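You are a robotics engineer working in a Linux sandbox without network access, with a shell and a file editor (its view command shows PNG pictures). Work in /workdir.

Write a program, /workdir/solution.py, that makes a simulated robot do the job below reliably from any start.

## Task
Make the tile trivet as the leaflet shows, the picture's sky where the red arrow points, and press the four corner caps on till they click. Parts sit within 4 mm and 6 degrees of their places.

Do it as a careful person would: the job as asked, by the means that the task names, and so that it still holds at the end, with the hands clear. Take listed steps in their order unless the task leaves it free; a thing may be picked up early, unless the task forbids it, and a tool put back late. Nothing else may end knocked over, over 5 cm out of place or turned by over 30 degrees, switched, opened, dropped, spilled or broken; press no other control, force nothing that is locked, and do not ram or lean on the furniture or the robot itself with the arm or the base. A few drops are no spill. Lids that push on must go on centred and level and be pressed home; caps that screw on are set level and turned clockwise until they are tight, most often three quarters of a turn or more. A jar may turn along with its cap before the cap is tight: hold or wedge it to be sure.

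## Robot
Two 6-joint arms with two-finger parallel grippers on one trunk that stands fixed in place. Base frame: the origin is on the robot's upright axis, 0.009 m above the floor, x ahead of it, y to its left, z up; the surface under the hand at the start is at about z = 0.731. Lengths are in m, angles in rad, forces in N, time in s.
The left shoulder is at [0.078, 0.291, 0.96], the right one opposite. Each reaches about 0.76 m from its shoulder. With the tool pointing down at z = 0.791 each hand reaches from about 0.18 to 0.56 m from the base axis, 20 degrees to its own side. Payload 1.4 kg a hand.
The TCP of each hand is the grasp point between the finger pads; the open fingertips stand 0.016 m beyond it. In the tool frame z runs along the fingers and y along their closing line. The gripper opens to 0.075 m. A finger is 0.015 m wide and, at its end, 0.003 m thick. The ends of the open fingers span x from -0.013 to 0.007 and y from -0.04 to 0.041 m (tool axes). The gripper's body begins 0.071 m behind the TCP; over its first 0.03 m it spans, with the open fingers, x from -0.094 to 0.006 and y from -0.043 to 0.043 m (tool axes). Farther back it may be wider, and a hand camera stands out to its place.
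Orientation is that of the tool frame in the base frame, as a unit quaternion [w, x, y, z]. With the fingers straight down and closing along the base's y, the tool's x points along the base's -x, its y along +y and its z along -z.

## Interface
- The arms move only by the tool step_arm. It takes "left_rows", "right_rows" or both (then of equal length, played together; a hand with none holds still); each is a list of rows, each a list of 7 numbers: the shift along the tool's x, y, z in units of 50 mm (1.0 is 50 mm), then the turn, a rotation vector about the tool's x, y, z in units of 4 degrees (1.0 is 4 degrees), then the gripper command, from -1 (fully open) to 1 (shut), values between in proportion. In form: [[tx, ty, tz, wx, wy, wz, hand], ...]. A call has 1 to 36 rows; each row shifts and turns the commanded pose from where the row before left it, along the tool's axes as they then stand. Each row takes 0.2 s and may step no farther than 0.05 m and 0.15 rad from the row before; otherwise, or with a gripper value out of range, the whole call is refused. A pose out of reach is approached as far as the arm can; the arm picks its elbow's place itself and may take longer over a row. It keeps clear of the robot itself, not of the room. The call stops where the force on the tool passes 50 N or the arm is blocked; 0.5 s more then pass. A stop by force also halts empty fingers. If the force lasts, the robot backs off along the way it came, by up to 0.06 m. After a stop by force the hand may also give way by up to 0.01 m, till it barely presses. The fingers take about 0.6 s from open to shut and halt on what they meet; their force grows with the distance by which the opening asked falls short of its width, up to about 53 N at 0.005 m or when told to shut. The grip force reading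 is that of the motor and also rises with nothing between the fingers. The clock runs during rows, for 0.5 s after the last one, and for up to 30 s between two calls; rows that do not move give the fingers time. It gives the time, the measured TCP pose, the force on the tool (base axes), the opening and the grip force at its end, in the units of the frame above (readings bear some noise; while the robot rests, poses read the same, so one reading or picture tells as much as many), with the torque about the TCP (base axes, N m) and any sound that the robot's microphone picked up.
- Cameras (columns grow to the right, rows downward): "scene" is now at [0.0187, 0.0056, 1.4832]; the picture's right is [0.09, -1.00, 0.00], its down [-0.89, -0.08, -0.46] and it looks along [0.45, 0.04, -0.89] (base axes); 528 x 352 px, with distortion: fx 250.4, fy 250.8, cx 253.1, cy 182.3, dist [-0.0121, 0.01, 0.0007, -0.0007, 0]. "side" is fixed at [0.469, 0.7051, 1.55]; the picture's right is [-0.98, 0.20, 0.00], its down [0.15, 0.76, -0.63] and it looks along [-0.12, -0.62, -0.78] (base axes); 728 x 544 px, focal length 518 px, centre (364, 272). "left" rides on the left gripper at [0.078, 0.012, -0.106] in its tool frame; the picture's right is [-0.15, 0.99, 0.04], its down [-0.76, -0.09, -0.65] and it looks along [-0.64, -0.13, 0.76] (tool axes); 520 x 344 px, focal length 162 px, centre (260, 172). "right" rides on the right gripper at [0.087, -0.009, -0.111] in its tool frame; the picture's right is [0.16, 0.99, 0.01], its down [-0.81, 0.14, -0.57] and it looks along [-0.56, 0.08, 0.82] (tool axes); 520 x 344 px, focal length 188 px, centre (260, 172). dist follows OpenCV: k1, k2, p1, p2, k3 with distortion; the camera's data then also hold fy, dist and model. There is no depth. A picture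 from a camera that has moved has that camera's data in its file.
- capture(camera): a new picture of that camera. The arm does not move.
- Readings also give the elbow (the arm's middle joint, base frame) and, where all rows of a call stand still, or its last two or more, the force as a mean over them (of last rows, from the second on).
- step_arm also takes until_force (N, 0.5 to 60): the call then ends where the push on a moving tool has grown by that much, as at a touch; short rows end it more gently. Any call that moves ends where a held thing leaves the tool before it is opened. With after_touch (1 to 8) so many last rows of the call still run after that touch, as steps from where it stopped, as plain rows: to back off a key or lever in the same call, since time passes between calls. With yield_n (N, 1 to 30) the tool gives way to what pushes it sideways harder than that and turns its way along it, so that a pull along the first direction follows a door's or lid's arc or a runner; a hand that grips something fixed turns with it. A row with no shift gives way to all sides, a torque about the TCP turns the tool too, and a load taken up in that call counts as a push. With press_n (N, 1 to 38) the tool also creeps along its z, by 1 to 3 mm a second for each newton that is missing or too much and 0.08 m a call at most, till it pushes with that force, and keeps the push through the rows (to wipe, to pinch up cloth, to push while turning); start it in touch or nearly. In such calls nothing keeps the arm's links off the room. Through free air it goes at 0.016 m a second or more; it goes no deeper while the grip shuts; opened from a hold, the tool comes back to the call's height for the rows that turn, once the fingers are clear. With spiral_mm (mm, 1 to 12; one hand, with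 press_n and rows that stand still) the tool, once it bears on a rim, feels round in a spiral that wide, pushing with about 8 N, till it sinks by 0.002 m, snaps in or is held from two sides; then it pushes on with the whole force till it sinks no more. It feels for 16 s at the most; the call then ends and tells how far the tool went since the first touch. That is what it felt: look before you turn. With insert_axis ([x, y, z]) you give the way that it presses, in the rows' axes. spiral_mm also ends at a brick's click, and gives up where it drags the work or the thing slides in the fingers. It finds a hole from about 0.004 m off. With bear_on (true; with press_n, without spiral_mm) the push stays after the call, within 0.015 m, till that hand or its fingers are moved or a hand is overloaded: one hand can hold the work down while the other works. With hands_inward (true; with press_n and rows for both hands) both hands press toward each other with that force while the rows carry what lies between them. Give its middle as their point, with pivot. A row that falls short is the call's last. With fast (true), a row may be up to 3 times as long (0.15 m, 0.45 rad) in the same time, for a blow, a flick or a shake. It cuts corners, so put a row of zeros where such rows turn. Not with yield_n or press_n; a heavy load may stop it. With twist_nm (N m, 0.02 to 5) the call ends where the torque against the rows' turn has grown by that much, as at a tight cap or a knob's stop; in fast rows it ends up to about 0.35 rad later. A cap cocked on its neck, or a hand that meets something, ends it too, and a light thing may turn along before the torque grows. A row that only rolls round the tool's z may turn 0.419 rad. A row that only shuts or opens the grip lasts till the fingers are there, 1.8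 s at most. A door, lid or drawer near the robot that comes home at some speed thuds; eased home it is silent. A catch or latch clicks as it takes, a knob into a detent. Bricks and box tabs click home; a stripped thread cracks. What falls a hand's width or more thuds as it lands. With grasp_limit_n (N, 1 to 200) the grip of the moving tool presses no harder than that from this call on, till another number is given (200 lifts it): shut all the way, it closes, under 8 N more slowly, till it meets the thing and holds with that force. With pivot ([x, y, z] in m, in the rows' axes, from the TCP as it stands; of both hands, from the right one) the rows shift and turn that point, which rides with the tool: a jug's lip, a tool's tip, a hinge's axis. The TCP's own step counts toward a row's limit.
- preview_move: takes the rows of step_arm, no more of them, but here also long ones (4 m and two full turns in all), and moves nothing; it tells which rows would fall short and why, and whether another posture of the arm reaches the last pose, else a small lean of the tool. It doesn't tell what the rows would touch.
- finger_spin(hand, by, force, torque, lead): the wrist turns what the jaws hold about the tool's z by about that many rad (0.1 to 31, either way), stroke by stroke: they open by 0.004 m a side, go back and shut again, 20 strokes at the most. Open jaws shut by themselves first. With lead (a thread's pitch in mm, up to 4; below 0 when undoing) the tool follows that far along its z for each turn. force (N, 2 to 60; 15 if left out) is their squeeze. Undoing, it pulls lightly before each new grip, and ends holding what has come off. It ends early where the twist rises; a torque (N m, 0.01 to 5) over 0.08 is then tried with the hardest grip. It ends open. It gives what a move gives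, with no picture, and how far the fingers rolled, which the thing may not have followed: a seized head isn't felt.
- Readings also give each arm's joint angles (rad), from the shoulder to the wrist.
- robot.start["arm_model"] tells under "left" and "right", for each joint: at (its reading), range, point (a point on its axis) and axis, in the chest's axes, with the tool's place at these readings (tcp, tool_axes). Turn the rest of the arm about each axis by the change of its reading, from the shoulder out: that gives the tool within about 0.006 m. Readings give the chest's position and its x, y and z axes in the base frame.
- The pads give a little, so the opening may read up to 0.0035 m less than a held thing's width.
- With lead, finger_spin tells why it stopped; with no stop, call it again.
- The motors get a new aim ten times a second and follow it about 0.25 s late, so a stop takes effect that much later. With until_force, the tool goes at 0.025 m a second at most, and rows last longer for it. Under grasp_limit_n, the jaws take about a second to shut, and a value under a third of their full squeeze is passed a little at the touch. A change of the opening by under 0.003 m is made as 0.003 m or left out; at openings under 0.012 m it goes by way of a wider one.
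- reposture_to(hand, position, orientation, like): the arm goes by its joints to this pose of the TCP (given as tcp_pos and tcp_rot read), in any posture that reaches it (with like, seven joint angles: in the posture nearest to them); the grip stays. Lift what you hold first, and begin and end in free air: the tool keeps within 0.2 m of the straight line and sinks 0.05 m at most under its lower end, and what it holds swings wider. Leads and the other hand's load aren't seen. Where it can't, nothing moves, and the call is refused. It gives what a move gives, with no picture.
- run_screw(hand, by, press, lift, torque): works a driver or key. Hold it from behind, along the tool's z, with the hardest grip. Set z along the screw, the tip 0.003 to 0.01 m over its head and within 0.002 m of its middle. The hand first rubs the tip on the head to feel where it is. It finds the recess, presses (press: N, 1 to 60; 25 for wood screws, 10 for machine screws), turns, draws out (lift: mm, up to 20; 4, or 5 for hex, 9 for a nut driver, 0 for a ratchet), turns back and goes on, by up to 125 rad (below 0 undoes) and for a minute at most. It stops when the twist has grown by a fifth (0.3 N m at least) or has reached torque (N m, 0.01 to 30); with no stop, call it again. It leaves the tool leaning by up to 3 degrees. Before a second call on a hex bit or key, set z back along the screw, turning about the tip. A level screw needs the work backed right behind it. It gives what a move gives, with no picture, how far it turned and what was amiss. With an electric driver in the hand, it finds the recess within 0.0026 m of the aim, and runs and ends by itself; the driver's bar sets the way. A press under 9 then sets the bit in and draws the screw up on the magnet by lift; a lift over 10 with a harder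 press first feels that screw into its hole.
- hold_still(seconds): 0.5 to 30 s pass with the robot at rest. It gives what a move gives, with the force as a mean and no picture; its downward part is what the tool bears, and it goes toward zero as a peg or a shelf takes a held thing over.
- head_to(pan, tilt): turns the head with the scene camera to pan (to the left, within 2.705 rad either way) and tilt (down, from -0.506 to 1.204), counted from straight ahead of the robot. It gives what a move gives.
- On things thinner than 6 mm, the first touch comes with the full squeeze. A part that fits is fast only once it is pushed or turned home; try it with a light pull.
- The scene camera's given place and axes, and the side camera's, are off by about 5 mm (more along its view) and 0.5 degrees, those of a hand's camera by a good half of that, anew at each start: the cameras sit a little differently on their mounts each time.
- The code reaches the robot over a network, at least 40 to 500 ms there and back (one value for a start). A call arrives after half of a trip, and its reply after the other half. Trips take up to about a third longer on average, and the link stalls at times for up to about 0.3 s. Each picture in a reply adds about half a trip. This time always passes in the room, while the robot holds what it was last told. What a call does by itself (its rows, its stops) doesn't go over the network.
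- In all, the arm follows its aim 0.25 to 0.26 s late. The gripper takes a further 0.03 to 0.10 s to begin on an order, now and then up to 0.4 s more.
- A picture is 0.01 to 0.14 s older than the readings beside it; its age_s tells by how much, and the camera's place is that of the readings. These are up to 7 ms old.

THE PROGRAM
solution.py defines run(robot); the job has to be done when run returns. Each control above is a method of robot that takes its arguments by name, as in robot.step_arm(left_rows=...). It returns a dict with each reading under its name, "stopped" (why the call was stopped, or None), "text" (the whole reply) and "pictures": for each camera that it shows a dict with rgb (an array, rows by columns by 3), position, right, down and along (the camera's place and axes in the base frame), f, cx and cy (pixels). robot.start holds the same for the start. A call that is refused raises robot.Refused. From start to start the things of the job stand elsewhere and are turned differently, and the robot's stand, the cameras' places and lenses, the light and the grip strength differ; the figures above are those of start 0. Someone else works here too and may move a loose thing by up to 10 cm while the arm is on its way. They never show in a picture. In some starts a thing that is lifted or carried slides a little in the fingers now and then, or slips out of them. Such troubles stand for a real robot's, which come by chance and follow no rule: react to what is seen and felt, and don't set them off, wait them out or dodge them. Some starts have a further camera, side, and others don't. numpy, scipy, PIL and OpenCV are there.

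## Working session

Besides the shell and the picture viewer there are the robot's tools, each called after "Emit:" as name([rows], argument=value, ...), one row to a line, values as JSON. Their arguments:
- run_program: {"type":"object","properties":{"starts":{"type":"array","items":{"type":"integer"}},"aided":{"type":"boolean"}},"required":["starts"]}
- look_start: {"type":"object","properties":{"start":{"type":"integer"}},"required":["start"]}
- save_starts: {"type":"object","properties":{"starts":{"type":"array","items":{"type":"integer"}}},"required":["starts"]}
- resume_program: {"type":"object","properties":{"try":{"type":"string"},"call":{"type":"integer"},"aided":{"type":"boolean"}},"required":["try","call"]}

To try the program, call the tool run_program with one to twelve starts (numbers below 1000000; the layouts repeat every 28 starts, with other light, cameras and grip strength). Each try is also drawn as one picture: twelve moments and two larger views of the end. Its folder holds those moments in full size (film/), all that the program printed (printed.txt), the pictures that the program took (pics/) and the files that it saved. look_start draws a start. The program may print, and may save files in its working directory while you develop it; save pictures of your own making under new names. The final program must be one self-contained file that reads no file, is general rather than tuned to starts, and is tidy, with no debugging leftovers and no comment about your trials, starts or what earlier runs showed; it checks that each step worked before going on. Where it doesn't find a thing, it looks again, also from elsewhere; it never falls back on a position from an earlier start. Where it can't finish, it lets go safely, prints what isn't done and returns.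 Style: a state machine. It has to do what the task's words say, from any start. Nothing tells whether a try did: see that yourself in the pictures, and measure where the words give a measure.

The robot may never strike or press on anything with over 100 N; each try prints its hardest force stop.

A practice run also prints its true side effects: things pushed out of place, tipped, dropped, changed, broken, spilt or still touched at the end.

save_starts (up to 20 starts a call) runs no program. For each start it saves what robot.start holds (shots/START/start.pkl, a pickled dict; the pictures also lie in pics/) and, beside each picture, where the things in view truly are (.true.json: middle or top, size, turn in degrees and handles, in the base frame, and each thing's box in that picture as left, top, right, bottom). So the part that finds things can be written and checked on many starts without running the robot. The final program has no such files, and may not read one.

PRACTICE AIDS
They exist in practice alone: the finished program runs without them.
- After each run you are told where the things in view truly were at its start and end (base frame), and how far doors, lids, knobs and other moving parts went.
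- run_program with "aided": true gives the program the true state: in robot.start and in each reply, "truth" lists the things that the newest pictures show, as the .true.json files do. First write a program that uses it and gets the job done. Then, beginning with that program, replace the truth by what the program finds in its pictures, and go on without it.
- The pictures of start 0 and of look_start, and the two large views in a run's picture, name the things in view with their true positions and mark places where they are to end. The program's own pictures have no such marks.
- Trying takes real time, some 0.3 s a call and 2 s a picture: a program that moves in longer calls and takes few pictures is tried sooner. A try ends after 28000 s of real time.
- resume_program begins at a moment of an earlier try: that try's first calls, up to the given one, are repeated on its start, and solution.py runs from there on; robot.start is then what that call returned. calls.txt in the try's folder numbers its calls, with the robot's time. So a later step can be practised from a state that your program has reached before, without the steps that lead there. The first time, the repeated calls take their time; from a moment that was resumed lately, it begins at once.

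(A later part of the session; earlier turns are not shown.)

```bash
cd /workdir && cat src/60*.py src/70*.py
```

```text
# ---------------------------------------------------------------- planning

HOVER = 0.045
JAW_ROOM = 0.009
LAST_PUSH = 0.013
CARRY_TILTS = np.array([-30, -15, 0, 10, 20, 30, 38, 45]) * DEG
BUILD_TILTS = np.array([-10, 0, 5, 10, 15, 20, 25, 30]) * DEG
# Costs rank the ways to do a thing: about 0 is easy, 10 is risky.
DETOUR_COST, AWKWARD_SLOT, AWKWARD_GRASP, HOPELESS = 4.0, 3.0, 9.0, 100.0
Move = collections.namedtuple("Move", "cost arm part grasp goal")


def cheapest(moves):
    return min(moves, key=lambda move: move.cost)


def hand_points(opening):
    """Points on the gripper, its camera and that camera's line of sight, in the tool's frame."""
    finger = MM * np.array([[7, 0, 16], [-7, 0, 16], [7, 3, 16], [0, 3, 16], [-7, 3, 16], [-17, 3, 6],
                            [-32, 4, -9], [-55, 15, -32], [-72, 22, -51], [-90, 30, -71], [-94, 0, -71],
                            [7, 12, -9], [7, 30, -52]])
    body = MM * np.array([[6, 46, -75], [0, 46, -105], [-94, 46, -105], [-80, 30, -170],
                          [-10, 35, -170], [85, 25, -92], [103, 25, -105], [45, 10, -125], [16, 2, -8]])
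    half = np.r_[finger + [0, opening / 2, 0], body]
    return np.r_[half, half * [1, -1, 1]]


def opening_for(shape):
    return 2 * shape.size[1] + JAW_ROOM


def grasps_for(shape, building):
    """Tool poses in the part's frame, and what each costs.

    For building, tiles are held at their upper and lower edges, and rails so that the
    hand camera sees one of their holes.
    """
    sides, offsets = np.array([0, 180]), np.zeros(1)
    if shape.kind == "cap":
        sides = np.arange(0, 360, 20)
    elif shape.kind == "tile":
        sides, offsets = (sides, [0.004]) if building else (np.arange(0, 360, 90), [-0.008, 0.004, 0.016])
    else:
        offsets = [shape.size[0] - 0.076] if building else np.linspace(-0.7, 0.7, 7) * shape.size[0]
    side, offset, tilt = combinations(sides * DEG, offsets, BUILD_TILTS if building else CARRY_TILTS)
    corner = 7 * MM * np.sin(tilt)
    spots = spin(Z, side) @ shift(corner - offset, 0, 2 * MM + np.abs(corner))
    cost = (tilt / (0.25 if building else 0.5)) ** 2 + 2 * (offset / shape.size[0]) ** 2
    return hand_at(spots, tilt), cost


def effort(table, relief, arm, poses, opening):
    """What it costs to have the hand at these poses: infinite out of reach, high among things."""
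    cost = np.full(poses.shape[:-2], np.inf)
    able = arm.reaches(poses)
    able[able] = arm.reaches(raised(poses[able], HOVER))
    points = carried(poses[able], hand_points(opening))
    intrusion = np.maximum(relief[map_cells(points)] + table.height - points[..., 2], 0).max(-1, initial=0)
    elbow = arm.joints_for(poses[able])[:, 2]
    cost[able] = (np.minimum((intrusion / 0.0025) ** 2, 4000 * intrusion)
                  + 8 * np.maximum(0.85 - elbow, 0) + 3 * np.maximum(elbow - 2.5, 0))
    return cost


def mistrust(table, poses):
    """An added cost for hand poses like those that were tried in vain."""
    return sum(6 * (length((origin(poses) - origin(vain))[..., :2]) < 0.022)
               * (np.abs(poses[..., :3, 1] @ vain[:3, 1]) > 0.9) for vain in table.vain_tries)


def grasp_costs(table, arm, part, poses, building):
    """The cost of each grasp for the part lying at each of the poses."""
    grasps, cost = grasps_for(part.shape, building)
    hands = poses[:, None] @ grasps
    relief = table.relief(part)
    if part.shape.kind == "cap":  # caps drag badly, so a tight grasp is the lesser evil
        relief = np.max([np.minimum(relief, 7 * MM), table.heights(part, CELL), table.fixtures], 0)
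    return cost + mistrust(table, hands) + effort(table, relief, arm, hands, opening_for(part.shape))


def easiest_grasp(table, part, poses):
    return np.min([grasp_costs(table, arm, part, poses, False).min(1) for arm in table.arms], 0)


def hard_to_grasp(table, part):
    limit = AWKWARD_GRASP if table.on_table(part) else AWKWARD_SLOT
    return easiest_grasp(table, part, part.pose[None])[0] > limit


def pressing_cost(arm, poses):
    """A hard press puts the aim far beyond the hand, and even that has to keep off the robot."""
    cost, able = np.zeros(poses.shape[:-2]), arm.reaches(poses)
    joints = arm.joints_for(poses[able])
    joints += windup_for(arm.side, joints, 0.85 * HARDEST_PRESS)
    nearest = carried(forward(arm.side, joints), hand_points(0))[..., 0].min(-1)
    beyond = np.maximum(joints - JOINTS_HIGH, JOINTS_LOW - joints).max(-1)
    cost[able] = 400 * np.maximum(PLATFORM[1, 0] - nearest, 0) + 40 * np.maximum(beyond, 0)
    return cost


def entry(shape, slot):
    """Where a tile is set down: short of its slot or, as the last one of a row, below that row."""
    width = 2 * shape.size[0]
    return slot @ (shift(-4 * MM, -width - 8 * MM) if slot[0, 3] > width else shift(4 * MM, -LAST_PUSH))


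def slot_costs(table, arm, shape, slots, boards):
    """The cost of each grasp at each slot, for each pose of the board, which has to stay in sight."""
    grasps, boards = grasps_for(shape, True)[0], boards[:, None, None]
    hands = slots[:, None] @ grasps
    cost = effort(table, table.fixtures, arm, boards @ hands, opening_for(shape))
    if shape.kind == "tile":
        entering = boards @ entry(shape, slots[0]) @ grasps
        cost = np.maximum(cost, effort(table, table.fixtures, arm, entering, opening_for(shape)))
    elif shape.kind == "cap":
        cost += pressing_cost(arm, boards @ hands)
    return cost + 80 * np.maximum(length(origin(hands @ arm.mount)[..., :2]) - 0.16, 0)


def best_of(part, arm, cost, goals, grasps):
    goal, grasp = np.unravel_index(cost.argmin(), cost.shape)
    return Move(cost.min(), arm, part, grasps[grasp], goals[goal])


def best_build(table, part, slots):
    """The cheapest way to bring the part straight to its slot."""
    board = table.board.pose
    return cheapest(best_of(part, arm, grasp_costs(table, arm, part, part.pose[None], True)
                            + slot_costs(table, arm, part.shape, slots, board[None])[0],
                            board @ slots, grasps_for(part.shape, True)[0]) for arm in table.arms)


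def resting_places(table, part, reserved=False):
    """Free poses on the table for the part, and what each costs for being cramped."""
    others = [other for other in [table.board] + table.loose() if other is not part]
    room = depth_inside(table.top & ~(table.area(others, 0) | reserved) & (MAP_X > 0.2))
    turns = {"cap": [0, 90, 180, 270], "tile": np.arange(0, 360, 30), "rail": np.arange(0, 360, 15)}
    x, y, turn = combinations(np.arange(0.24, 0.58, 0.02), np.arange(-0.66, 0.6, 0.02), turns[part.shape.kind])
    poses = level(x, y, table.height, turn * DEG)
    clearance = room[map_cells(carried(poses, part.shape.underside))].min(1)
    free = np.flatnonzero(clearance >= min(0.012, clearance.max()))
    chosen = np.random.default_rng(0).permutation(free)[:1500]
    return poses[chosen], 100 * np.maximum(0.028 - clearance[chosen], 0)


def best_detour(table, part, slots, board, reserved=False, top=UP):
    """The cheapest move to a place on the table from which the part can be built in.

    The top of a part that lies on its side is turned toward the robot.
    """
    places, cramped = resting_places(table, part, reserved)
    onward = np.min([(grasp_costs(table, arm, part, places, True)
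                      + slot_costs(table, arm, part.shape, slots, board[None])[0].min(0)).min(1)
                     for arm in table.arms], 0)
    # Failing that, a place between the arms lets the other one take over.
    onward = np.minimum(onward, 10 + 30 * length(origin(places)[:, :2] - [0.33, 0]))
    later = (DETOUR_COST + cramped + onward + 2 * length(origin(places) - origin(part.pose))
             + 6 * (places @ inverse(part.pose))[:, 0, :3] @ top)
    grasps, counted_twice = grasps_for(part.shape, False)
    return cheapest(best_of(part, arm, grasp_costs(table, arm, part, part.pose[None], False) - counted_twice
                            + grasp_costs(table, arm, part, places, False) + later[:, None],
                            places, grasps) for arm in table.arms)


def best_turn(table, part, top):
    """The cheapest way to give a fallen cap a quarter turn that brings its top up."""
    grasps, cost = grasps_for(part.shape, False)
    leaning = -(part.pose @ grasps)[:, :3, 2]
    suits = (leaning[:, 2] < np.cos(40 * DEG)) & ((leaning @ top > 0.69) | (top[2] < -0.5))
    middle = shift(z=0.85 * part.shape.size[0])
    places, cramped = resting_places(table, part)
    moves = []
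    for arm in table.arms:
        first = np.where(suits, grasp_costs(table, arm, part, part.pose[None], False)[0] - cost, np.inf)
        grasp = grasps[first.argmin()]
        axis = np.cross(UP, grasp[:3, 2])
        goals = places @ middle @ from_twist(np.r_[0, 0, 0, 85 * DEG * axis / length(axis)]) @ inverse(middle)
        later = (effort(table, table.relief(part), arm, raised(goals @ grasp, 5 * MM), opening_for(part.shape))
                 + 3 * cramped + 10 * length(origin(places) - origin(part.pose)))
        moves.append(Move(first.min() + later.min(), arm, part, grasp, goals[later.argmin()]))
    return cheapest(moves)


def touches_for(part, outward):
    """Tool poses with a shut fingertip on the part's top, the way each leans, and what it costs.

    A cap is too small for that: the fingertip goes over it and hooks behind it.
    """
    size, hooked = part.shape.size, part.shape.kind == "cap"
    spots, twists = ([0], [-90, 90]) if hooked else ([-1, 0, 1], [-90, 0, 90])
    x, y, swing, lean, twist = combinations(spots, spots, outward + np.arange(0, 360, 20) * DEG,
                                            np.array([5, 25, 42, 50, 57]) * DEG, np.array(twists) * DEG)
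    inner = np.clip(size - 0.01, 0, 0.06)
    spots = level(*carried(part.pose, np.c_[x * inner[0], y * inner[1], 0 * x + size[2]]).T, swing)
    if hooked:
        spots = spots @ shift(size[0] + 2 * MM + 6 * MM * np.tan(lean), 0, -7 * MM)
    heel = shift(7 * MM * np.cos(twist), -3 * MM * np.sin(twist))
    return hand_at(spots, lean) @ spin(Z, twist) @ heel, swing, (lean / 0.5) ** 2 + np.abs(x) + np.abs(y)


def best_drag(table, part):
    """The best way to drag a part with a fingertip, to where it is easier to grasp."""
    bearing, way = np.meshgrid(heading(table.board.pose) + np.arange(0, 360, 18) * DEG,
                               np.arange(0.025, 0.11, 0.02), indexing="ij")
    moved = shift(way * np.cos(bearing), way * np.sin(bearing)) @ part.pose
    heights, cells = table.heights(part, 0.01), map_cells(carried(moved, part.shape.underside))
    climb = np.maximum(heights[cells] - heights[map_cells(carried(part.pose, part.shape.underside))], 0)
    floor = heights[map_cells(origin(moved))]
    crossing = (3000 * (climb + 0.02 * ~table.top[cells]).mean(2).cumsum(1) + 10 * way
                + 1000 * np.abs(heights[cells] - floor[..., None]).mean(2)
                + len(table.vain_tries) * np.random.default_rng(len(table.vain_tries)).random((len(way), 1)))
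    moved, goals = moved.reshape(-1, 4, 4), flat(moved, table.height + floor).reshape(-1, 4, 4)
    later = np.minimum(easiest_grasp(table, part, goals), 20 + 60 * length(origin(goals)[:, :2] - [0.35, 0]))
    relief, moves = table.relief(part), []
    for arm in table.arms:
        away = origin(part.pose) - SHOULDERS[arm.side]
        hands, swing, cost = touches_for(part, np.arctan2(away[1], away[0]))
        cost += effort(table, relief, arm, hands, 0) + mistrust(table, hands)
        best = cost.argsort()[:60]
        touches = inverse(part.pose) @ hands[best]
        cost = cost[best] + effort(table, relief, arm, moved[:, None] @ touches, 0)
        if part.shape.kind == "cap":
            cost += 40 * (1 + np.cos(bearing.reshape(-1, 1) - swing[best]))
        moves.append(best_of(part, arm, cost + (later + crossing.ravel())[:, None], goals, touches))
    return cheapest(moves)


def step_costs(table, steps, boards):
    """What each of the steps costs at best, for each pose of the board."""
    shapes = {part.name: part.shape for part in table.parts}
    return np.array([np.min([(slot_costs(table, arm, shapes[name], slots[:1], boards)[:, 0]
                              + grasps_for(shapes[name], True)[1]).min(1) for arm in table.arms], 0)
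                     for name, slots in steps])


def awkwardness(table, steps, boards):
    work = step_costs(table, steps, boards).clip(0, 10)
    return 0.5 * work.sum(0) + 5 * np.maximum(work - AWKWARD_SLOT / 2, 0).sum(0)


def best_tow(table, steps):
    """The best way to pull the board by a peg into easier reach, and the area that it sweeps.

    Its cost is negative if the tow is worth while.
    """
    board = table.board
    present = awkwardness(table, steps, board.pose[None])
    side, tilt = combinations(np.arange(0, 360, 30) * DEG, np.array([0, 20]) * DEG)
    bearing = np.arange(0, 360, 20) * DEG
    pull = 0.02 * np.c_[np.cos(bearing), np.sin(bearing), 0 * bearing]
    crowd = np.array([carried(part.pose, part.shape.underside) for part in table.loose()])
    tows = []
    for peg in [origin(slots[0]) for name, slots in steps if name == "cap"]:
        stages = [board.pose]
        for _ in range(7):  # the board swings into line behind the peg
            hitch = origin(stages[-1] @ shift(*peg))
            turn = np.cross(hitch - origin(stages[-1]), pull)[:, 2] / (2 * peg @ peg)
            stages.append(level(*(hitch + pull).T, heading(stages[-1]) + turn) @ shift(*-peg))
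        stages = np.array(stages[1:])
        near = np.abs(carried(inverse(stages)[:, :, None], crowd)) < board.shape.size + [4 * MM, 4 * MM, 1]
        crossed = np.logical_or.accumulate(near.all(4).any(3)).sum(2).ravel()
        goals = stages.reshape(-1, 4, 4)
        overhang = (~table.top[map_cells(carried(goals, board.shape.underside))]).sum(1)
        later = (awkwardness(table, steps, goals) - present + DETOUR_COST + 2.5 * crossed
                 + 3 * overhang + 15 * length(origin(goals) - origin(board.pose)))
        grasps = hand_at(shift(*peg) @ spin(Z, side) @ shift(3 * MM * tilt, 0, 1.5 * MM + 7 * MM * tilt), tilt)
        for arm in table.arms:
            cost = effort(table, table.fixtures, arm, np.r_[[board.pose], goals][:, None] @ grasps, 0.02)
            cost = cost[0] + cost[1:] + 4 * tilt + later[:, None]
            far, direction = np.unravel_index(cost.min(1).argmin(), stages.shape[:2])
            tows.append((best_of(board, arm, cost, goals, grasps), stages[:far + 1, direction]))
    tow, stages = min(tows, key=lambda option: option[0].cost)
    return tow, table.area([board], 4 * MM, stages @ inverse(board.pose))


def leaflet(unit):
    """The steps in their order: the part's name and the poses on the board that it may take."""
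    def slots(x, y, z, turns):
        return level(x * unit, y * unit, z * unit, np.array(turns) * DEG)

    side, top = PEGS[1]
    packed = TILE_WIDTH * np.array([0.5, 1.5, 2.5])  # the tiles get pushed against the rails
    xs, ys = np.r_[packed - FIELD[0], FIELD[0] - packed[0]], FIELD[1] - packed
    return ([("short rail", slots(x, 0, 0, [90, 270])) for x in (-side, side)]
            + [("long rail", slots(0, top, 0, [0, 180]))]
            + [(f"tile {column + 1} of row {row + 1}", slots(x, y, 0, [0]))
               for row, y in enumerate(ys) for column, x in enumerate(xs)]
            + [("long rail", slots(0, -top, 0, [0, 180]))]
            + [("cap", slots(*peg, RAIL_HEIGHT, np.arange(0, 360, 20))) for peg in PEGS])
# ---------------------------------------------------------------- handling

HEAD_TILT = 1.05
DRAG_FORCE = {"rail": 3.0, "tile": 3.0, "cap": 1.0}


class Handler:
    """Moves the arms over the table, and handles the loose parts."""

    def __init__(self, robot):
        self.robot = robot
        self.arms = [Arm(robot, side) for side in SHOULDERS]
        self.arm = self.arms[0]  # the one at work
        self.table = None
        self.pan, self.scene_error = None, shift()

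    def travel(self, arm, goal):
        """Takes the hand to the goal, round what may be tall and over all else."""
        table, path = self.table, arm.route(goal, 0)
        if table:
            points = hand_points(max(arm.width, arm.opening))
            if arm.load:
                points = np.r_[points, carried(arm.hold, arm.load.shape.underside)]
            paths = np.array([arm.route(goal, pull) for pull in np.linspace(0, 0.2, 6)])
            points = carried(paths, points)
            depth = table.walls[map_cells(points)].max(2)
            best = (np.maximum(depth.max(1) - depth[0, [0, -1]].max(), 4 * MM)
                    + 0.1 * (~arm.reaches(paths[:, 15:-15], -0.05)).mean(1)).argmin()
            ground = table.relief(arm.load)[map_cells(points[best])] + table.height
            lift = (ground + 0.01 - points[best, ..., 2]).max(1).clip(0, 0.12)
            path = raised(paths[best], ndimage.uniform_filter1d(ndimage.maximum_filter1d(lift, 25), 13))
        arm.follow(np.r_[straight(arm.pose, path[0]), path, straight(path[-1], goal)], 0.04)
        arm.settle(goal, 6 * MM, most_strain=0.05)

    def park(self, arm):
        outward = np.sign(SHOULDERS[arm.side][1])
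        aside = hand_at(level(0.2, 0.56 * outward, 0.96, 1.1 * outward))
        if length(origin(aside) - origin(arm.pose)) > 0.03:
            self.travel(arm, aside)

    def call(self, arm, goal):
        """Brings an arm to the goal with the other one out of the way."""
        self.park(next(other for other in self.arms if other is not arm))
        self.arm = arm
        self.travel(arm, goal)

    def overview(self, pan=0.0):
        """The scene camera's picture with both arms out of the way."""
        for arm in sorted(self.arms, key=lambda arm: -abs(arm.pose[1, 3])):
            self.park(arm)
        if pan != self.pan:
            self.robot.head_to(pan=pan, tilt=HEAD_TILT)
            self.pan = pan
        picture = self.robot.capture(camera="scene")["pictures"]["scene"]
        return View(picture, camera_pose(picture) @ self.scene_error)

    def locate(self, view, part, reach, least):
        """Measures a loose part in a hand camera's picture."""
        table, shape, finds = self.table, part.shape, []
        if table.camouflaged(part):
            table.spot_on_board(view, part)
        else:
            view = table.view_for(shape, view)
            for rest in table.rests(part):
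                guess, score = view.search(table.look_of(part), rest, reach + abs(rest - part.pose)[2, 3],
                                           SMALL_TURNS[shape.kind], 1.5 * MM)
                pose, share = view.measure(shape, guess, table.solids(part))
                finds.append(((score + share) * (min(score, share) > 0.3) - 0.08 * bool(finds), pose))
            merit, pose = max(finds, key=lambda find: find[0])
            if merit < least - 0.15 * (shape.kind == "cap"):
                table.doubt(part)
            else:
                part.pose = pose
        if part.pose is None:
            raise Setback(f"the {part.name} is not where it was seen")

    def approach(self, move, opening):
        """Brings the hand just above its grasp on a loose part, steering by eye."""
        _, arm, part, grasp, _ = move
        arm.opening = opening
        self.call(arm, raised(part.pose @ grasp, HOVER))
        view = arm.look()
        if part.shape.kind == "tile" and self.table.on_table(part):
            self.table.identify(view, part)
        self.locate(view, part, 0.025, 1.1)
        for attempt in range(5):
            if not arm.reaches(part.pose @ grasp, 0.01):
                break
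            arm.go(raised(part.pose @ grasp, part.shape.size[2] + 5 * MM))
            self.locate(arm.look(), part, 0.01, 0.9)
            if length((origin(part.pose @ grasp) - origin(arm.pose))[:2]) < (2 + 0.4 * attempt) * MM:
                return
        raise Setback(f"the hand does not get over the {part.name}")

    def touch_down(self, depth):
        """Lowers the hand until it rests lightly on something, about this far below."""
        arm = self.arm
        arm.nudge(-UP * (depth + 2 * MM))
        for _ in range(8):
            before = arm.pose[2, 3]
            arm.nudge(-UP * 2 * MM)
            if before - arm.pose[2, 3] < 0.5 * MM:
                return
        raise Setback("found nothing to rest on")

    def rise(self, height):
        self.arm.settle(raised(self.arm.pose, height), 5 * MM, most_strain=0.15)

    def let_go(self, room=6 * MM):
        arm = self.arm
        arm.grip(arm.width + room)
        arm.load = arm.hold = None
        self.rise(0.025)

    def pick(self, move):
        _, arm, part, grasp, _ = move
        self.approach(move, opening_for(part.shape))
        arm.settle(part.pose @ grasp, 1.2 * MM)
        arm.grip(0)
        if not part.shape.thinnest - 4 * MM < arm.width < 2 * part.shape.size[1] + 2 * MM:
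            raise Setback(f"the fingers missed the {part.name}")
        along, _, deep = origin(inverse(arm.pose) @ part.pose) - origin(inverse(grasp))
        arm.load, arm.hold = part, shift(along, 0, deep) @ inverse(grasp)
        part.sighting, part.score = None, FAIR_LIKENESS
        arm.go(raised(arm.pose, 0.02))
        self.check_hold(arm.look())

    def check_hold(self, view):
        """Measures how the part sits in the fingers."""
        arm, shape = self.arm, self.arm.load.shape
        if not arm.holds():
            raise Setback(f"the {arm.load.name} slipped out")
        turn, spread = np.arctan2(-arm.hold[1, 0], arm.hold[1, 1]), IN_HAND * OUTLINE_ONLY
        if shape.kind != "cap":
            turn, spread = np.round(turn / (90 * DEG)) * 90 * DEG, IN_HAND
        slides = shift(*combinations(np.arange(-12, 13) * MM, [-MM, 0, MM]))
        slides = slides[length(origin(slides)) < shape.size[0] / 3]
        pose, share = view.fit(shape, view.choose(shape, arm.pose @ slides @ arm.hold @ spin(Z, turn)), spread)
        if share > 0.4:
            arm.hold = inverse(arm.pose) @ pose @ spin(Z, -turn)
        elif shape.kind != "cap":  # a dark cap hardly stands out from the fingers
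            raise Setback(f"the {arm.load.name} has shifted in the fingers")

    def put_down(self, goal):
        """Sets the held part on the table."""
        arm, part = self.arm, self.arm.load
        self.travel(arm, raised(goal @ inverse(arm.hold), HOVER))
        if not arm.holds():
            raise Setback(f"the {part.name} slipped out")
        arm.go(raised(goal @ inverse(arm.hold), 4 * MM))
        height = (arm.pose @ arm.hold - goal)[2, 3]
        if height > 9 * MM and len(self.table.vain_tries) < 4:
            raise Setback(f"something lies under the {part.name}")
        self.touch_down(min(height, 4 * MM))
        part.pose = flat(arm.pose @ arm.hold, self.table.height)
        self.let_go()

    def cap_top(self, part):
        """The way that a loose cap's top points, from two low views; zero if these do not tell."""
        table, (radius, _, height) = self.table, part.shape.size
        sides = np.arange(0, 360, 15) * DEG
        attitudes = spin(Z, np.r_[0, 0, sides]) @ spin(Y, np.r_[0, np.pi, 0 * sides + np.pi / 2])
        bodies = carried(attitudes, part.shape.edges[:, :3] - UP * height / 2)
        hands = hand_at(level(*origin(part.pose), sides) @ shift(0.075, 0, 0.015), 50 * DEG)
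        costs = np.array([effort(table, table.relief(), arm, raised(hands, -8 * MM), 0) for arm in self.arms])
        costs = costs[..., None] + costs[:, None] + 10 * np.cos(sides[:, None] - sides) ** 2
        if costs.min() > AWKWARD_GRASP:
            return np.zeros(3)
        which, *pair = np.unravel_index(costs.argmin(), costs.shape)
        arm, fits = self.arms[which], 0
        for hand in hands[pair]:
            arm.opening = 0
            self.call(arm, raised(hand, HOVER))
            arm.settle(hand, 3 * MM)
            view = arm.look()
            fits += view.coverage(np.concatenate([scale * bodies for scale in (0.85, 0.92, 1, 1.08)])
                                  + origin(part.pose) + UP * radius).reshape(4, -1).max(0) / 2
            self.rise(HOVER)
        return attitudes[fits.argmax(), :3, 2] * (fits.max() > 0.4)

    def drag(self, move):
        """Slides a part along with the shut fingers bearing on it."""
        _, arm, part, touch, goal = move
        way = origin(goal) - origin(part.pose)
        self.approach(move, 0)
        arm.settle(raised(part.pose @ touch, 8 * MM), 2 * MM)
        arm.go(part.pose @ touch)
        self.table.vain_tries.append(arm.pose)  # should the part stay where it is
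        arm.press(DRAG_FORCE[part.shape.kind])
        arm.nudge(way * (1 + 4 * MM / length(way)))
        arm.press(0)
        part.pose = flat(shift(*way) @ part.pose, goal[2, 3])
        part.sighting, part.score = None, GOOD_LIKENESS
        self.rise(0.03)
```

```bash
cd /workdir && cat src/75*.py src/80*.py src/90*.py
```

```text
# ---------------------------------------------------------------- building

MOST_PECKS = 20
PROBE_HEIGHT, PROBE_GIVE = 0.012, 1.7 * MM


class Builder(Handler):
    """Fits the parts to the board."""

    def sight_board(self, view):
        """The board's pose as the working arm's camera sees it now."""
        arm, board = self.arm, self.table.board
        others = [(arm.load.shape, arm.pose @ arm.hold)] if arm.load else []
        pose, share = view.measure(board.shape, board.pose, others)
        for enough, *scope in (0.78, 0.03, SMALL_TURNS["board"], 2 * MM), (0.5, 0.14, WIDE_TURNS, 4 * MM):
            if share < enough:
                guess, _ = view.search(board.shape, board.pose, *scope)
                pose, share = max((pose, share), view.measure(board.shape, guess, others),
                                  key=lambda found: found[1])
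        moved = length(origin(pose) - origin(board.pose))
        if share >= 0.5:
            board.pose = flat(pose, board.pose[2, 3])
        if share < 0.5 or moved > 0.04:
            raise Setback("the board is not where it was")
        return pose

    def hand_to(self, arm, hand, opening):
        """Lowers the empty hand to a pose on the board; returns that pose in the base frame."""
        arm.opening = opening
        self.call(arm, raised(self.table.board.pose @ hand, 0.022))
        hand = self.sight_board(arm.look()) @ hand
        arm.settle(raised(hand, 0.014), 2.5 * MM)
        arm.settle(hand, 1.4 * MM)
        return hand

    def fingers_to(self, spot, turns=(0, 180), pressing=False):
        """Brings the handier arm's shut fingers to a spot on the board, a flat side toward its y."""
        turn, tilt, roll = combinations(np.array(turns) * DEG, BUILD_TILTS, np.array([-10, 0, 10]) * DEG)
        hands = hand_at(spot @ spin(Z, turn) @ shift(z=7 * MM * np.abs(np.sin(tilt))), tilt, roll)
        poses = self.table.board.pose @ hands
        costs = np.array([effort(self.table, self.table.fixtures, arm, poses, 0)
                          + 0.2 * length(arm.joints_for(poses) - arm.joints) + 2 * (arm is not self.arm)
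                          + (tilt / 0.3) ** 2 + (roll / 0.12) ** 2 + pressing * pressing_cost(arm, poses)
                          for arm in self.arms])
        if np.isinf(costs.min()):
            raise Setback("the board is out of reach")
        which, best = np.unravel_index(costs.argmin(), costs.shape)
        return self.hand_to(self.arms[which], hands[best], 0)

    def probe(self, above):
        """Presses down from a pose just above a face; returns how much higher that is than thought."""
        self.arm.nudge(-2 * PROBE_HEIGHT * UP)
        gap = PROBE_HEIGHT + PROBE_GIVE - (above - self.arm.pose)[2, 3]
        self.rise(0.025)
        return gap

    def gauge(self, arm):
        """Sets the fingertips on the bare board, to learn how far they stand out."""
        x, y, turn, tilt = combinations([-0.06, 0, 0.06], [-0.04, 0, 0.04], np.arange(0, 360, 30) * DEG,
                                        BUILD_TILTS)
        hands = hand_at(level(x, y, PROBE_HEIGHT + 7 * MM * np.abs(np.sin(tilt)), turn), tilt)
        cost = effort(self.table, self.table.relief(), arm, self.table.board.pose @ hands, 0) + (tilt / 0.2) ** 2
        if cost.min() < AWKWARD_GRASP:
            gap = self.probe(self.hand_to(arm, hands[cost.argmin()], 0))
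            arm.overhang = np.clip(arm.overhang + 0.9 * gap, -8 * MM, 8 * MM)

    def tow(self, move):
        """Pulls the board along the table by one of its pegs."""
        arm = move.arm
        self.hand_to(arm, move.grasp, 0.02)
        arm.grip(0)
        if not 2 * MM < arm.width < 0.01:
            raise Setback("the fingers missed the peg")
        goal = move.goal @ move.grasp
        strain = arm.settle(raised(goal, arm.pose[2, 3] - goal[2, 3]), 5 * MM, most_strain=0.1)
        arm.nudge(-0.8 * strain, 0.01)
        self.let_go(0.025)

    def align(self, goal, tolerance):
        """Steers the held part to a pose over the board by eye; returns the board's pose."""
        arm = self.arm
        for attempt in range(10):
            view = arm.look()
            self.check_hold(view)
            board = self.sight_board(view)
            if self.miss(board @ goal) < tolerance * (1 + 0.15 * attempt):
                return board
            self.steer(board @ goal, tolerance, 2)
        raise Setback(f"the {arm.load.name} does not come to rest over its place")

    def steer(self, place, tolerance, tries):
        """Brings the held part to a place by the arm's readings."""
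        for _ in range(tries):
            if self.miss(place) > tolerance:
                self.arm.go(place @ inverse(self.arm.hold))

    def offset(self, place):
        """How far the two ends of the held part are from a place, in its axes."""
        ends = np.outer([-1, 1], [self.arm.load.shape.size[0], 0, 0])
        return carried(inverse(place) @ self.arm.pose @ self.arm.hold, ends) - ends

    def miss(self, place):
        return length(self.offset(place) * [1, 1, 0.4]).max()

    def release(self, slot):
        """Lets go of the held part on the board."""
        self.arm.load.pose = flat(self.arm.pose @ self.arm.hold, (self.table.board.pose @ slot)[2, 3])
        self.let_go()

    def thread(self, slot):
        """Lowers the held rail onto its pegs; returns its slot's pose in the base frame."""
        arm = self.arm
        peg_top = PEG_HEIGHT * self.table.unit - arm.load.shape.boxes[-1, 0, 2]
        for _ in range(4):
            place = self.align(raised(slot, peg_top + 4 * MM), 0.9 * MM) @ slot
            arm.nudge(-UP * 0.015, 0.004)
            for radius in 4 * MM, 7 * MM, 10 * MM, 13 * MM:
                if self.offset(place)[:, 2].max() > peg_top - 5 * MM:
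                    arm.stir(radius)
            if self.offset(place)[:, 2].max() < peg_top - 5 * MM:
                return place
            arm.nudge(UP * 0.014)
        raise Setback("the rail does not go onto its pegs")

    def fit_rail(self, part, slot):
        """Threads a rail onto its two pegs, presses it down and feels that it is."""
        place = self.thread(slot)
        tiled = any(other.shape.kind == "tile" for other in self.table.built())
        self.touch_down(max(self.offset(place)[:, 2].mean() - tiled * TILE_HEIGHT * self.table.unit, 0))
        self.release(slot)
        for along in 0, 0.7, -0.7, 0:
            top = slot @ shift(*part.shape.size * [along, 0, 1])
            gap = self.probe(self.fingers_to(raised(top, PROBE_HEIGHT), range(0, 360, 30)))
            if along == 0 and abs(gap) < 3.3 * MM:
                return
        raise Setback("the rail does not go all the way down")

    def push_tile(self, slot, turn, way):
        """Pushes a tile home along its y, turned by turn, from this far out."""
        spot = slot @ spin(Z, turn) @ shift(0, -TILE_WIDTH / 2 * self.table.unit - way - 0.011, 3 * MM)
        self.fingers_to(spot)
        direction = (self.table.board.pose @ spot)[:3, 1]
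        self.arm.nudge(direction * (way + 0.014))
        self.arm.nudge(-direction * 0.011)
        self.rise(0.025)

    def misplacement(self, view, board, part, slot):
        """How far a tile lies from its slot (x, y and turn), and how sure that is."""
        whole, place = self.table.board.shape, board @ slot
        guess, score = view.search(whole.joined(part.shape, slot).excerpt(part.shape, slot), place,
                                   0.015, SMALL_TURNS["tile"], 1.5 * MM)
        pose, share = view.measure(part.shape, guess)
        return between(place, pose if share > 0.7 else guess)[[0, 1, 5]], score

    def true_up(self, part, slot):
        """Looks at a tile on the board and pushes it until it sits in its slot."""
        for tolerance in np.array([1.8, 2.2, 2.6, 3, 3.5]) * MM:
            view = self.arm.look()
            (x, y, turn), score = self.misplacement(view, self.sight_board(view), part, slot)
            if score < FAIR_LIKENESS:
                break
            if max(abs(x), abs(y), abs(turn) * 0.04) < tolerance:
                return
            if x > tolerance and slot[0, 3] < TILE_WIDTH * self.table.unit:
                self.push_tile(slot @ shift(0, y), np.pi / 2, x)
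            else:
                self.push_tile(slot, 0, max(-y, 0) + 2 * MM)
        raise Setback(f"the {part.name} is not in its place")

    def slide_in(self, start, way):
        """Slides a row's last tile up along the right rail, past its neighbour's corner."""
        arm, right, up = self.arm, start[:3, 0], start[:3, 1]
        for sideways in np.array([9, -4, -2, -2, 6, 4]) * MM:
            arm.nudge(right * sideways)
            arm.nudge(up * 0.02)
            if self.offset(start)[:, 1].mean() > 0.012:
                arm.nudge(up * (way - 0.02))
                return
            arm.nudge(-up * 0.02)
        raise Setback("the row's last tile does not go in")

    def lay_tile(self, part, slot):
        """Sets a tile against its neighbour or rail, short of its place, and pushes it home."""
        column, start = round(slot[0, 3] / (TILE_WIDTH * self.table.unit) + 1.5), entry(part.shape, slot)
        self.align(raised(start, 0.019), 2 * MM)
        board = self.align(raised(start, 2.5 * MM), 1.3 * MM)
        if column == 3:
            self.slide_in(board @ start, (slot - start)[1, 3] - LAST_PUSH)
        else:
            self.arm.nudge(board[:3, 0] * -9 * MM)
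        self.touch_down(1 * MM)
        _, y, height = self.offset(board @ slot).mean(0)
        if height > 5 * MM:
            raise Setback(f"the {part.name} rests on something")
        self.release(slot)
        self.push_tile(slot, 0, -y)
        if column == 2:
            self.push_tile(slot, np.pi / 2, 0)
        self.true_up(part, slot)

    def peck(self, slot):
        """Dabs the held cap down where its peg most likely is, until it drops over it."""
        arm, hover, on_top = self.arm, shift(z=0.012), 6.5 * MM
        grid = np.arange(-4.5, 5, 0.5) * MM
        spots = np.c_[tuple(combinations(grid, grid))]
        chance = 1 / (1 + (length(spots) / (3 * MM)) ** 2) ** 2
        for attempt in range(MOST_PECKS):
            if attempt % 4 == 0:
                place = self.align(slot @ hover, 1.5 * MM) @ slot
            aim = place @ shift(*spots[chance.argmax()])
            self.steer(aim @ hover, 0.9 * MM, 4)
            arm.go(raised(aim, 2 * MM) @ inverse(arm.hold), 0.004)
            chance *= 1 - 0.8 * np.exp(-(length(spots - self.offset(place).mean(0)[:2]) / (1.8 * MM)) ** 2)
            arm.press(4)
            x, y, height = self.offset(place).mean(0)
            if arm.clicked or height < on_top - 3.5 * MM and np.hypot(x, y) < 6 * MM and arm.holds():
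                return
            on_top = np.clip(height, on_top, 0.01)
            arm.press(0)
            arm.nudge(origin(hover))
        raise Setback("the cap does not go onto its peg")

    def press_cap(self, part, slot):
        """Sets a cap on its peg and presses it, at last from on top, until it clicks."""
        self.arm.clicked = False
        self.peck(slot)
        clicked = self.arm.press_home()
        self.release(slot)
        for _ in range(2):
            if not clicked:
                self.fingers_to(raised(slot, part.shape.size[2] + 4 * MM), range(0, 360, 30), pressing=True)
                self.arm.clicked = False
                clicked = self.arm.press_home()
                self.rise(0.025)
        if not clicked:
            raise Setback("the cap does not click")
# ---------------------------------------------------------------- the job

MOST_SETBACKS, MOST_MOVES, MOST_INSPECTIONS = 12, 50, 4  # for one step of the leaflet


def lookouts(arm, board):
    """Poses well above the table from which the arm's camera sees the board, the best first."""
    random = np.random.default_rng(1)
    x, y, z, turn, tilt, roll = random.uniform([-0.2, -0.2, 0.07, -2.6, -0.3, -0.45],
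                                               [0.06, 0.2, 0.18, 2.6, 0.7, 0.45], (8000, 6)).T
    poses = hand_at(shift(*origin(board)) @ level(x, y, z, turn), tilt, roll)
    poses = poses[arm.reaches(poses, 0.1)]
    hand = carried(poses, hand_points(0))
    poses = poses[(hand[..., 0].min(1) > 0.22) & (hand[..., 0].max(1) < board[0, 3] + 0.12)
                  & (hand[..., 2].min(1) > board[2, 3] + 0.06)]
    marks = carried(board, np.c_[tuple(combinations(np.linspace(-0.1, 0.1, 7), np.linspace(-0.08, 0.08, 5), 0))])
    arm.grip(0)
    shown = arm.look().shows(carried(arm.pose @ inverse(poses), marks)).mean(1)
    sight = origin(poses @ arm.mount) - origin(board)
    good = (shown > 0.8) & (length(sight) < 0.33) & (sight[:, 2] > 0.6 * length(sight))
    if not good.any():
        raise Setback("the board is too far away to look at")
    return poses[good][(length(sight) + length(sight[:, :2]) - 10 * shown)[good].argsort()]


def varied(arm, poses, count):
    """So many of the poses, with postures as different as can be."""
    joints = arm.joints_for(poses) * [3, 2, 1.5, 1.5, 2, 0.8]
    chosen = [length(joints - joints.mean(0)).argmin()]
    while len(chosen) < count:
        chosen.append(length(joints[:, None] - joints[chosen]).min(1).argmax())
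    return poses[sorted(chosen, key=lambda index: joints[index, 5])]


class Job(Builder):
    """The state machine. Each state is a method that returns the next one, or None at the end."""

    def __init__(self, robot):
        super().__init__(robot)
        self.steps, self.done = leaflet(MM), []
        self.move, self.ungauged, self.maybe_fallen = None, list(self.arms), []
        self.setbacks = self.moves = self.unseen = self.inspections_due = 0

    def run(self, state):
        while state:
            try:
                state = state()
            except (Setback, self.robot.Refused) as trouble:
                print("Setback:", trouble)
                self.setbacks += 1
                state = self.recover if self.setbacks < MOST_SETBACKS else self.give_up

    def measure_up(self):
        """Finds the board, and from views of it the kit's scale and the arms' errors."""
        scene = self.overview([0.0, 0.0, 0.4, -0.4][self.setbacks % 4])
        face = TABLE_HEIGHT + BOARD_HEIGHT * MM
        eye, seen = origin(scene.pose), find_board(scene, board_shape(1), face)
        scale = (eye[2] - face) / (eye[2] - seen[2, 3])
        board = rough = level(*eye + scale * (origin(seen) - eye), heading(seen))
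        looks = []
        for arm in self.arms:
            for pose in varied(arm, lookouts(arm, board), 12 + self.setbacks):
                self.call(arm, pose)
                view = arm.look()
                looks.append((arm, arm.joints, arm.mount, view))
        scene = self.overview(self.pan)
        if length(between(seen, find_board(scene, board_shape(1), face))[[0, 1, 5]] * [1, 1, 0.1]) > 3 * MM:
            raise Setback("the board was moved")
        for least in 1, 3, 8:  # each round makes the board easier to find in the next
            board, factor = calibrate(sightings_in(looks, board_shape(scale), board, least), rough)
        table = Table(self.arms, scale * factor, board)
        self.scene_error = (inverse(scene.pose) @ board
                            @ inverse(find_board(scene, table.board.shape, face)) @ scene.pose)
        table.find_surface(self.overview())
        self.table, self.steps, self.setbacks = table, leaflet(table.unit), 0
        return self.survey

    def survey(self):
        """Brings the knowledge of the table up to date."""
        if not self.steps:
            return self.finish
        table, view = self.table, self.overview()
        table.review(view, undisturbed=not self.setbacks)
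        table.discover([view], GOOD_LIKENESS)
        self.unseen = min(self.unseen, len(table.missing()))
        return self.plan if self.wanted() and len(table.missing()) == self.unseen else self.look_around

    def look_around(self):
        """Searches for missing parts from elsewhere: with the head turned, then with the hands."""
        table = self.table
        views = [self.overview(pan) for pan in (0.55, -0.55, 0.0)][::-1]
        table.discover(views, GOOD_LIKENESS)
        if table.missing():
            views.append(self.view_board())
            if table.missing()[-1].name == "cap":
                table.spot_on_board(views[-1], table.missing()[-1])
        if table.missing():
            for arm in self.arms:
                arm.opening, outward = 0, np.sign(SHOULDERS[arm.side][1])
                for y in 0.58, 0.36, 0.12:
                    self.call(arm, hand_at(level(0.32, y * outward, table.height + 0.13, 1.2 * outward)))
                    views.append(arm.look())
            table.discover(views, FAIR_LIKENESS)
        self.unseen = len(table.missing())
        return self.plan

    def plan(self):
        """Chooses the next move: first room and reach for the board, then the leaflet's step."""
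        table = self.table
        self.moves += 1
        if self.moves > MOST_MOVES:
            return self.give_up
        if self.ungauged:
            return self.feel_board
        board, reserved = table.board.pose, False
        in_the_way = ([part for part in table.loose() if not table.on_table(part)]
                      or table.lying_in(table.area([table.board], -6 * MM)))
        if not in_the_way and step_costs(table, self.steps, board[None]).max() > AWKWARD_SLOT:
            self.move, swept = best_tow(table, self.steps)
            if self.move.cost < 0:
                board, reserved, in_the_way = self.move.goal, swept, table.lying_in(swept)
                if not in_the_way:
                    return self.move_board
        parts = in_the_way or self.wanted()
        if not parts:
            raise Setback(f"no {self.steps[0][0]} in sight")
        if not in_the_way and self.inspections_due and self.laid_tiles() and self.steps[0][0] != "cap":
            return self.inspect
        options, slots = [], dict(self.steps[::-1])
        for part in parts:
            if not in_the_way:
                options.append((best_build(table, part, slots[part.name]), self.build))
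            if min((move.cost for move, _ in options), default=np.inf) > DETOUR_COST:
                options.append((best_detour(table, part, slots[part.name], board, reserved), self.move_over))
        if all(hard_to_grasp(table, part) for part in parts):
            options += [(best_drag(table, part), self.draw_in) for part in parts]
        self.move, state = min(options, key=lambda option: option[0].cost)
        if self.move.cost > HOPELESS:
            self.table.doubt(self.move.part)
            raise Setback(f"cannot get at the {self.move.part.name}")
        return self.right_cap if state == self.build and self.move.part in self.maybe_fallen else state

    def feel_board(self):
        if self.setbacks < 3:
            self.gauge(self.ungauged[-1])
        self.ungauged.pop()
        return self.survey

    def move_board(self):
        self.tow(self.move)
        self.table.board.pose = self.move.goal
        return self.survey

    def draw_in(self):
        self.suspect_caps()
        self.drag(self.move)
        return self.survey

    def move_over(self):
        self.pick(self.move)
        self.put_down(self.move.goal)
        return self.survey

    def right_cap(self):
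        """Sees how a cap lies and turns it toward upright; short of room, moves it elsewhere first."""
        table, part = self.table, self.move.part
        top = self.cap_top(part)
        if top[2] > 0.5 or not top.any() and self.moves > MOST_MOVES / 5:
            self.maybe_fallen.remove(part)
            return self.build
        self.move = best_turn(table, part, top)
        if self.move.cost > AWKWARD_GRASP:
            self.move = best_detour(table, part, self.steps[0][1], table.board.pose,
                                    table.area([table.board, part], 0.07) | (MAP_X < 0.28), top)
        return self.move_over

    def build(self):
        """Does the leaflet's next step."""
        _, arm, part, _, goal = self.move
        board = self.table.board
        slot = inverse(board.pose) @ goal
        self.pick(self.move)
        self.travel(arm, raised(goal @ inverse(arm.hold), 0.036))
        self.inspections_due = MOST_INSPECTIONS
        {"rail": self.fit_rail, "tile": self.lay_tile, "cap": self.press_cap}[part.shape.kind](part, slot)
        self.done.append((self.steps.pop(0), part, board.shape))
        part.slot, board.shape = slot, board.shape.joined(part.shape, slot)
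        self.setbacks = self.moves = 0
        self.table.vain_tries.clear()
        if part.shape.kind != "tile" or len(self.laid_tiles()) % 4:
            self.inspections_due = 0  # only after a setback or a full row
        return self.survey

    def inspect(self):
        """Looks over the laid tiles; one that has shifted is pushed back, one that is gone laid anew."""
        self.inspections_due -= 1
        board, (gone, shifted) = self.table.board, self.faults()
        in_front = [part for part in self.laid_tiles()[-4:] if part in shifted]
        if gone:
            while gone[0].slot is not None:
                step, part, board.shape = self.done.pop()
                part.slot = None
                self.steps.insert(0, step)
        elif in_front:
            self.true_up(in_front[0], in_front[0].slot)
        else:
            self.inspections_due = 0
        return self.survey

    def recover(self):
        """Gets the working hand empty and clear of the work."""
        arm, table = self.arm, self.table
        if table is None:
            return self.measure_up
        table.vain_tries.append(arm.pose)
        self.suspect_caps()
        if arm.holds():
            self.rise(0.03)
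            places, cramped = resting_places(table, arm.load)
            hands = places @ inverse(arm.hold)
            cost = (effort(table, table.relief(arm.load), arm, hands, arm.width + JAW_ROOM) + cramped
                    + mistrust(table, hands) + 5 * length(origin(places) - origin(arm.pose)))
            self.put_down(places[cost.argmin()])
        elif arm.pose[2, 3] < table.height + 0.12:
            self.let_go()
        arm.load = arm.hold = None
        return self.survey

    def finish(self):
        """Takes a last look at the trivet and clears the hands."""
        self.overview()
        for part in self.faults()[0]:
            print("Not done: the", part.name, "is out of its place")
        self.overview()

    def give_up(self):
        print("Not done:", ", ".join(name for name, _ in self.steps))
        for leave in self.recover, self.overview:
            try:
                leave()
            except (Setback, self.robot.Refused) as trouble:
                print("While clearing the hands:", trouble)

    def suspect_caps(self):
        """A cap that is dragged or dropped may fall over, and caps cannot be told apart."""
        if self.move and self.move.part.name == "cap":
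            self.maybe_fallen = [part for part in self.table.parts if part.name == "cap"]

    def wanted(self):
        """The loose parts that would do for the next step."""
        return [part for part in self.table.loose() if part.name == self.steps[0][0]]

    def laid_tiles(self):
        return [part for part in self.table.built() if part.shape.kind == "tile"]

    def view_board(self):
        """A picture of the whole board from the nearer hand."""
        board = self.table.board.pose
        arm = min(self.arms, key=lambda arm: length(origin(board) - SHOULDERS[arm.side]))
        self.park(arm)
        self.call(arm, lookouts(arm, board)[0])
        return arm.look()

    def faults(self):
        """The laid tiles that are gone, and those that have shifted."""
        view = self.view_board()
        board, gone, shifted = self.sight_board(view), [], []
        for part in self.laid_tiles():
            (x, y, turn), score = self.misplacement(view, board, part, part.slot)
            if score < 0.3:
                gone.append(part)
            elif np.hypot(x, y) > 4 * MM or abs(turn) > 6.5 * DEG:
                shifted.append(part)
        return gone, shifted
def run(robot):
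    job = Job(robot)
    job.run(job.measure_up)
```

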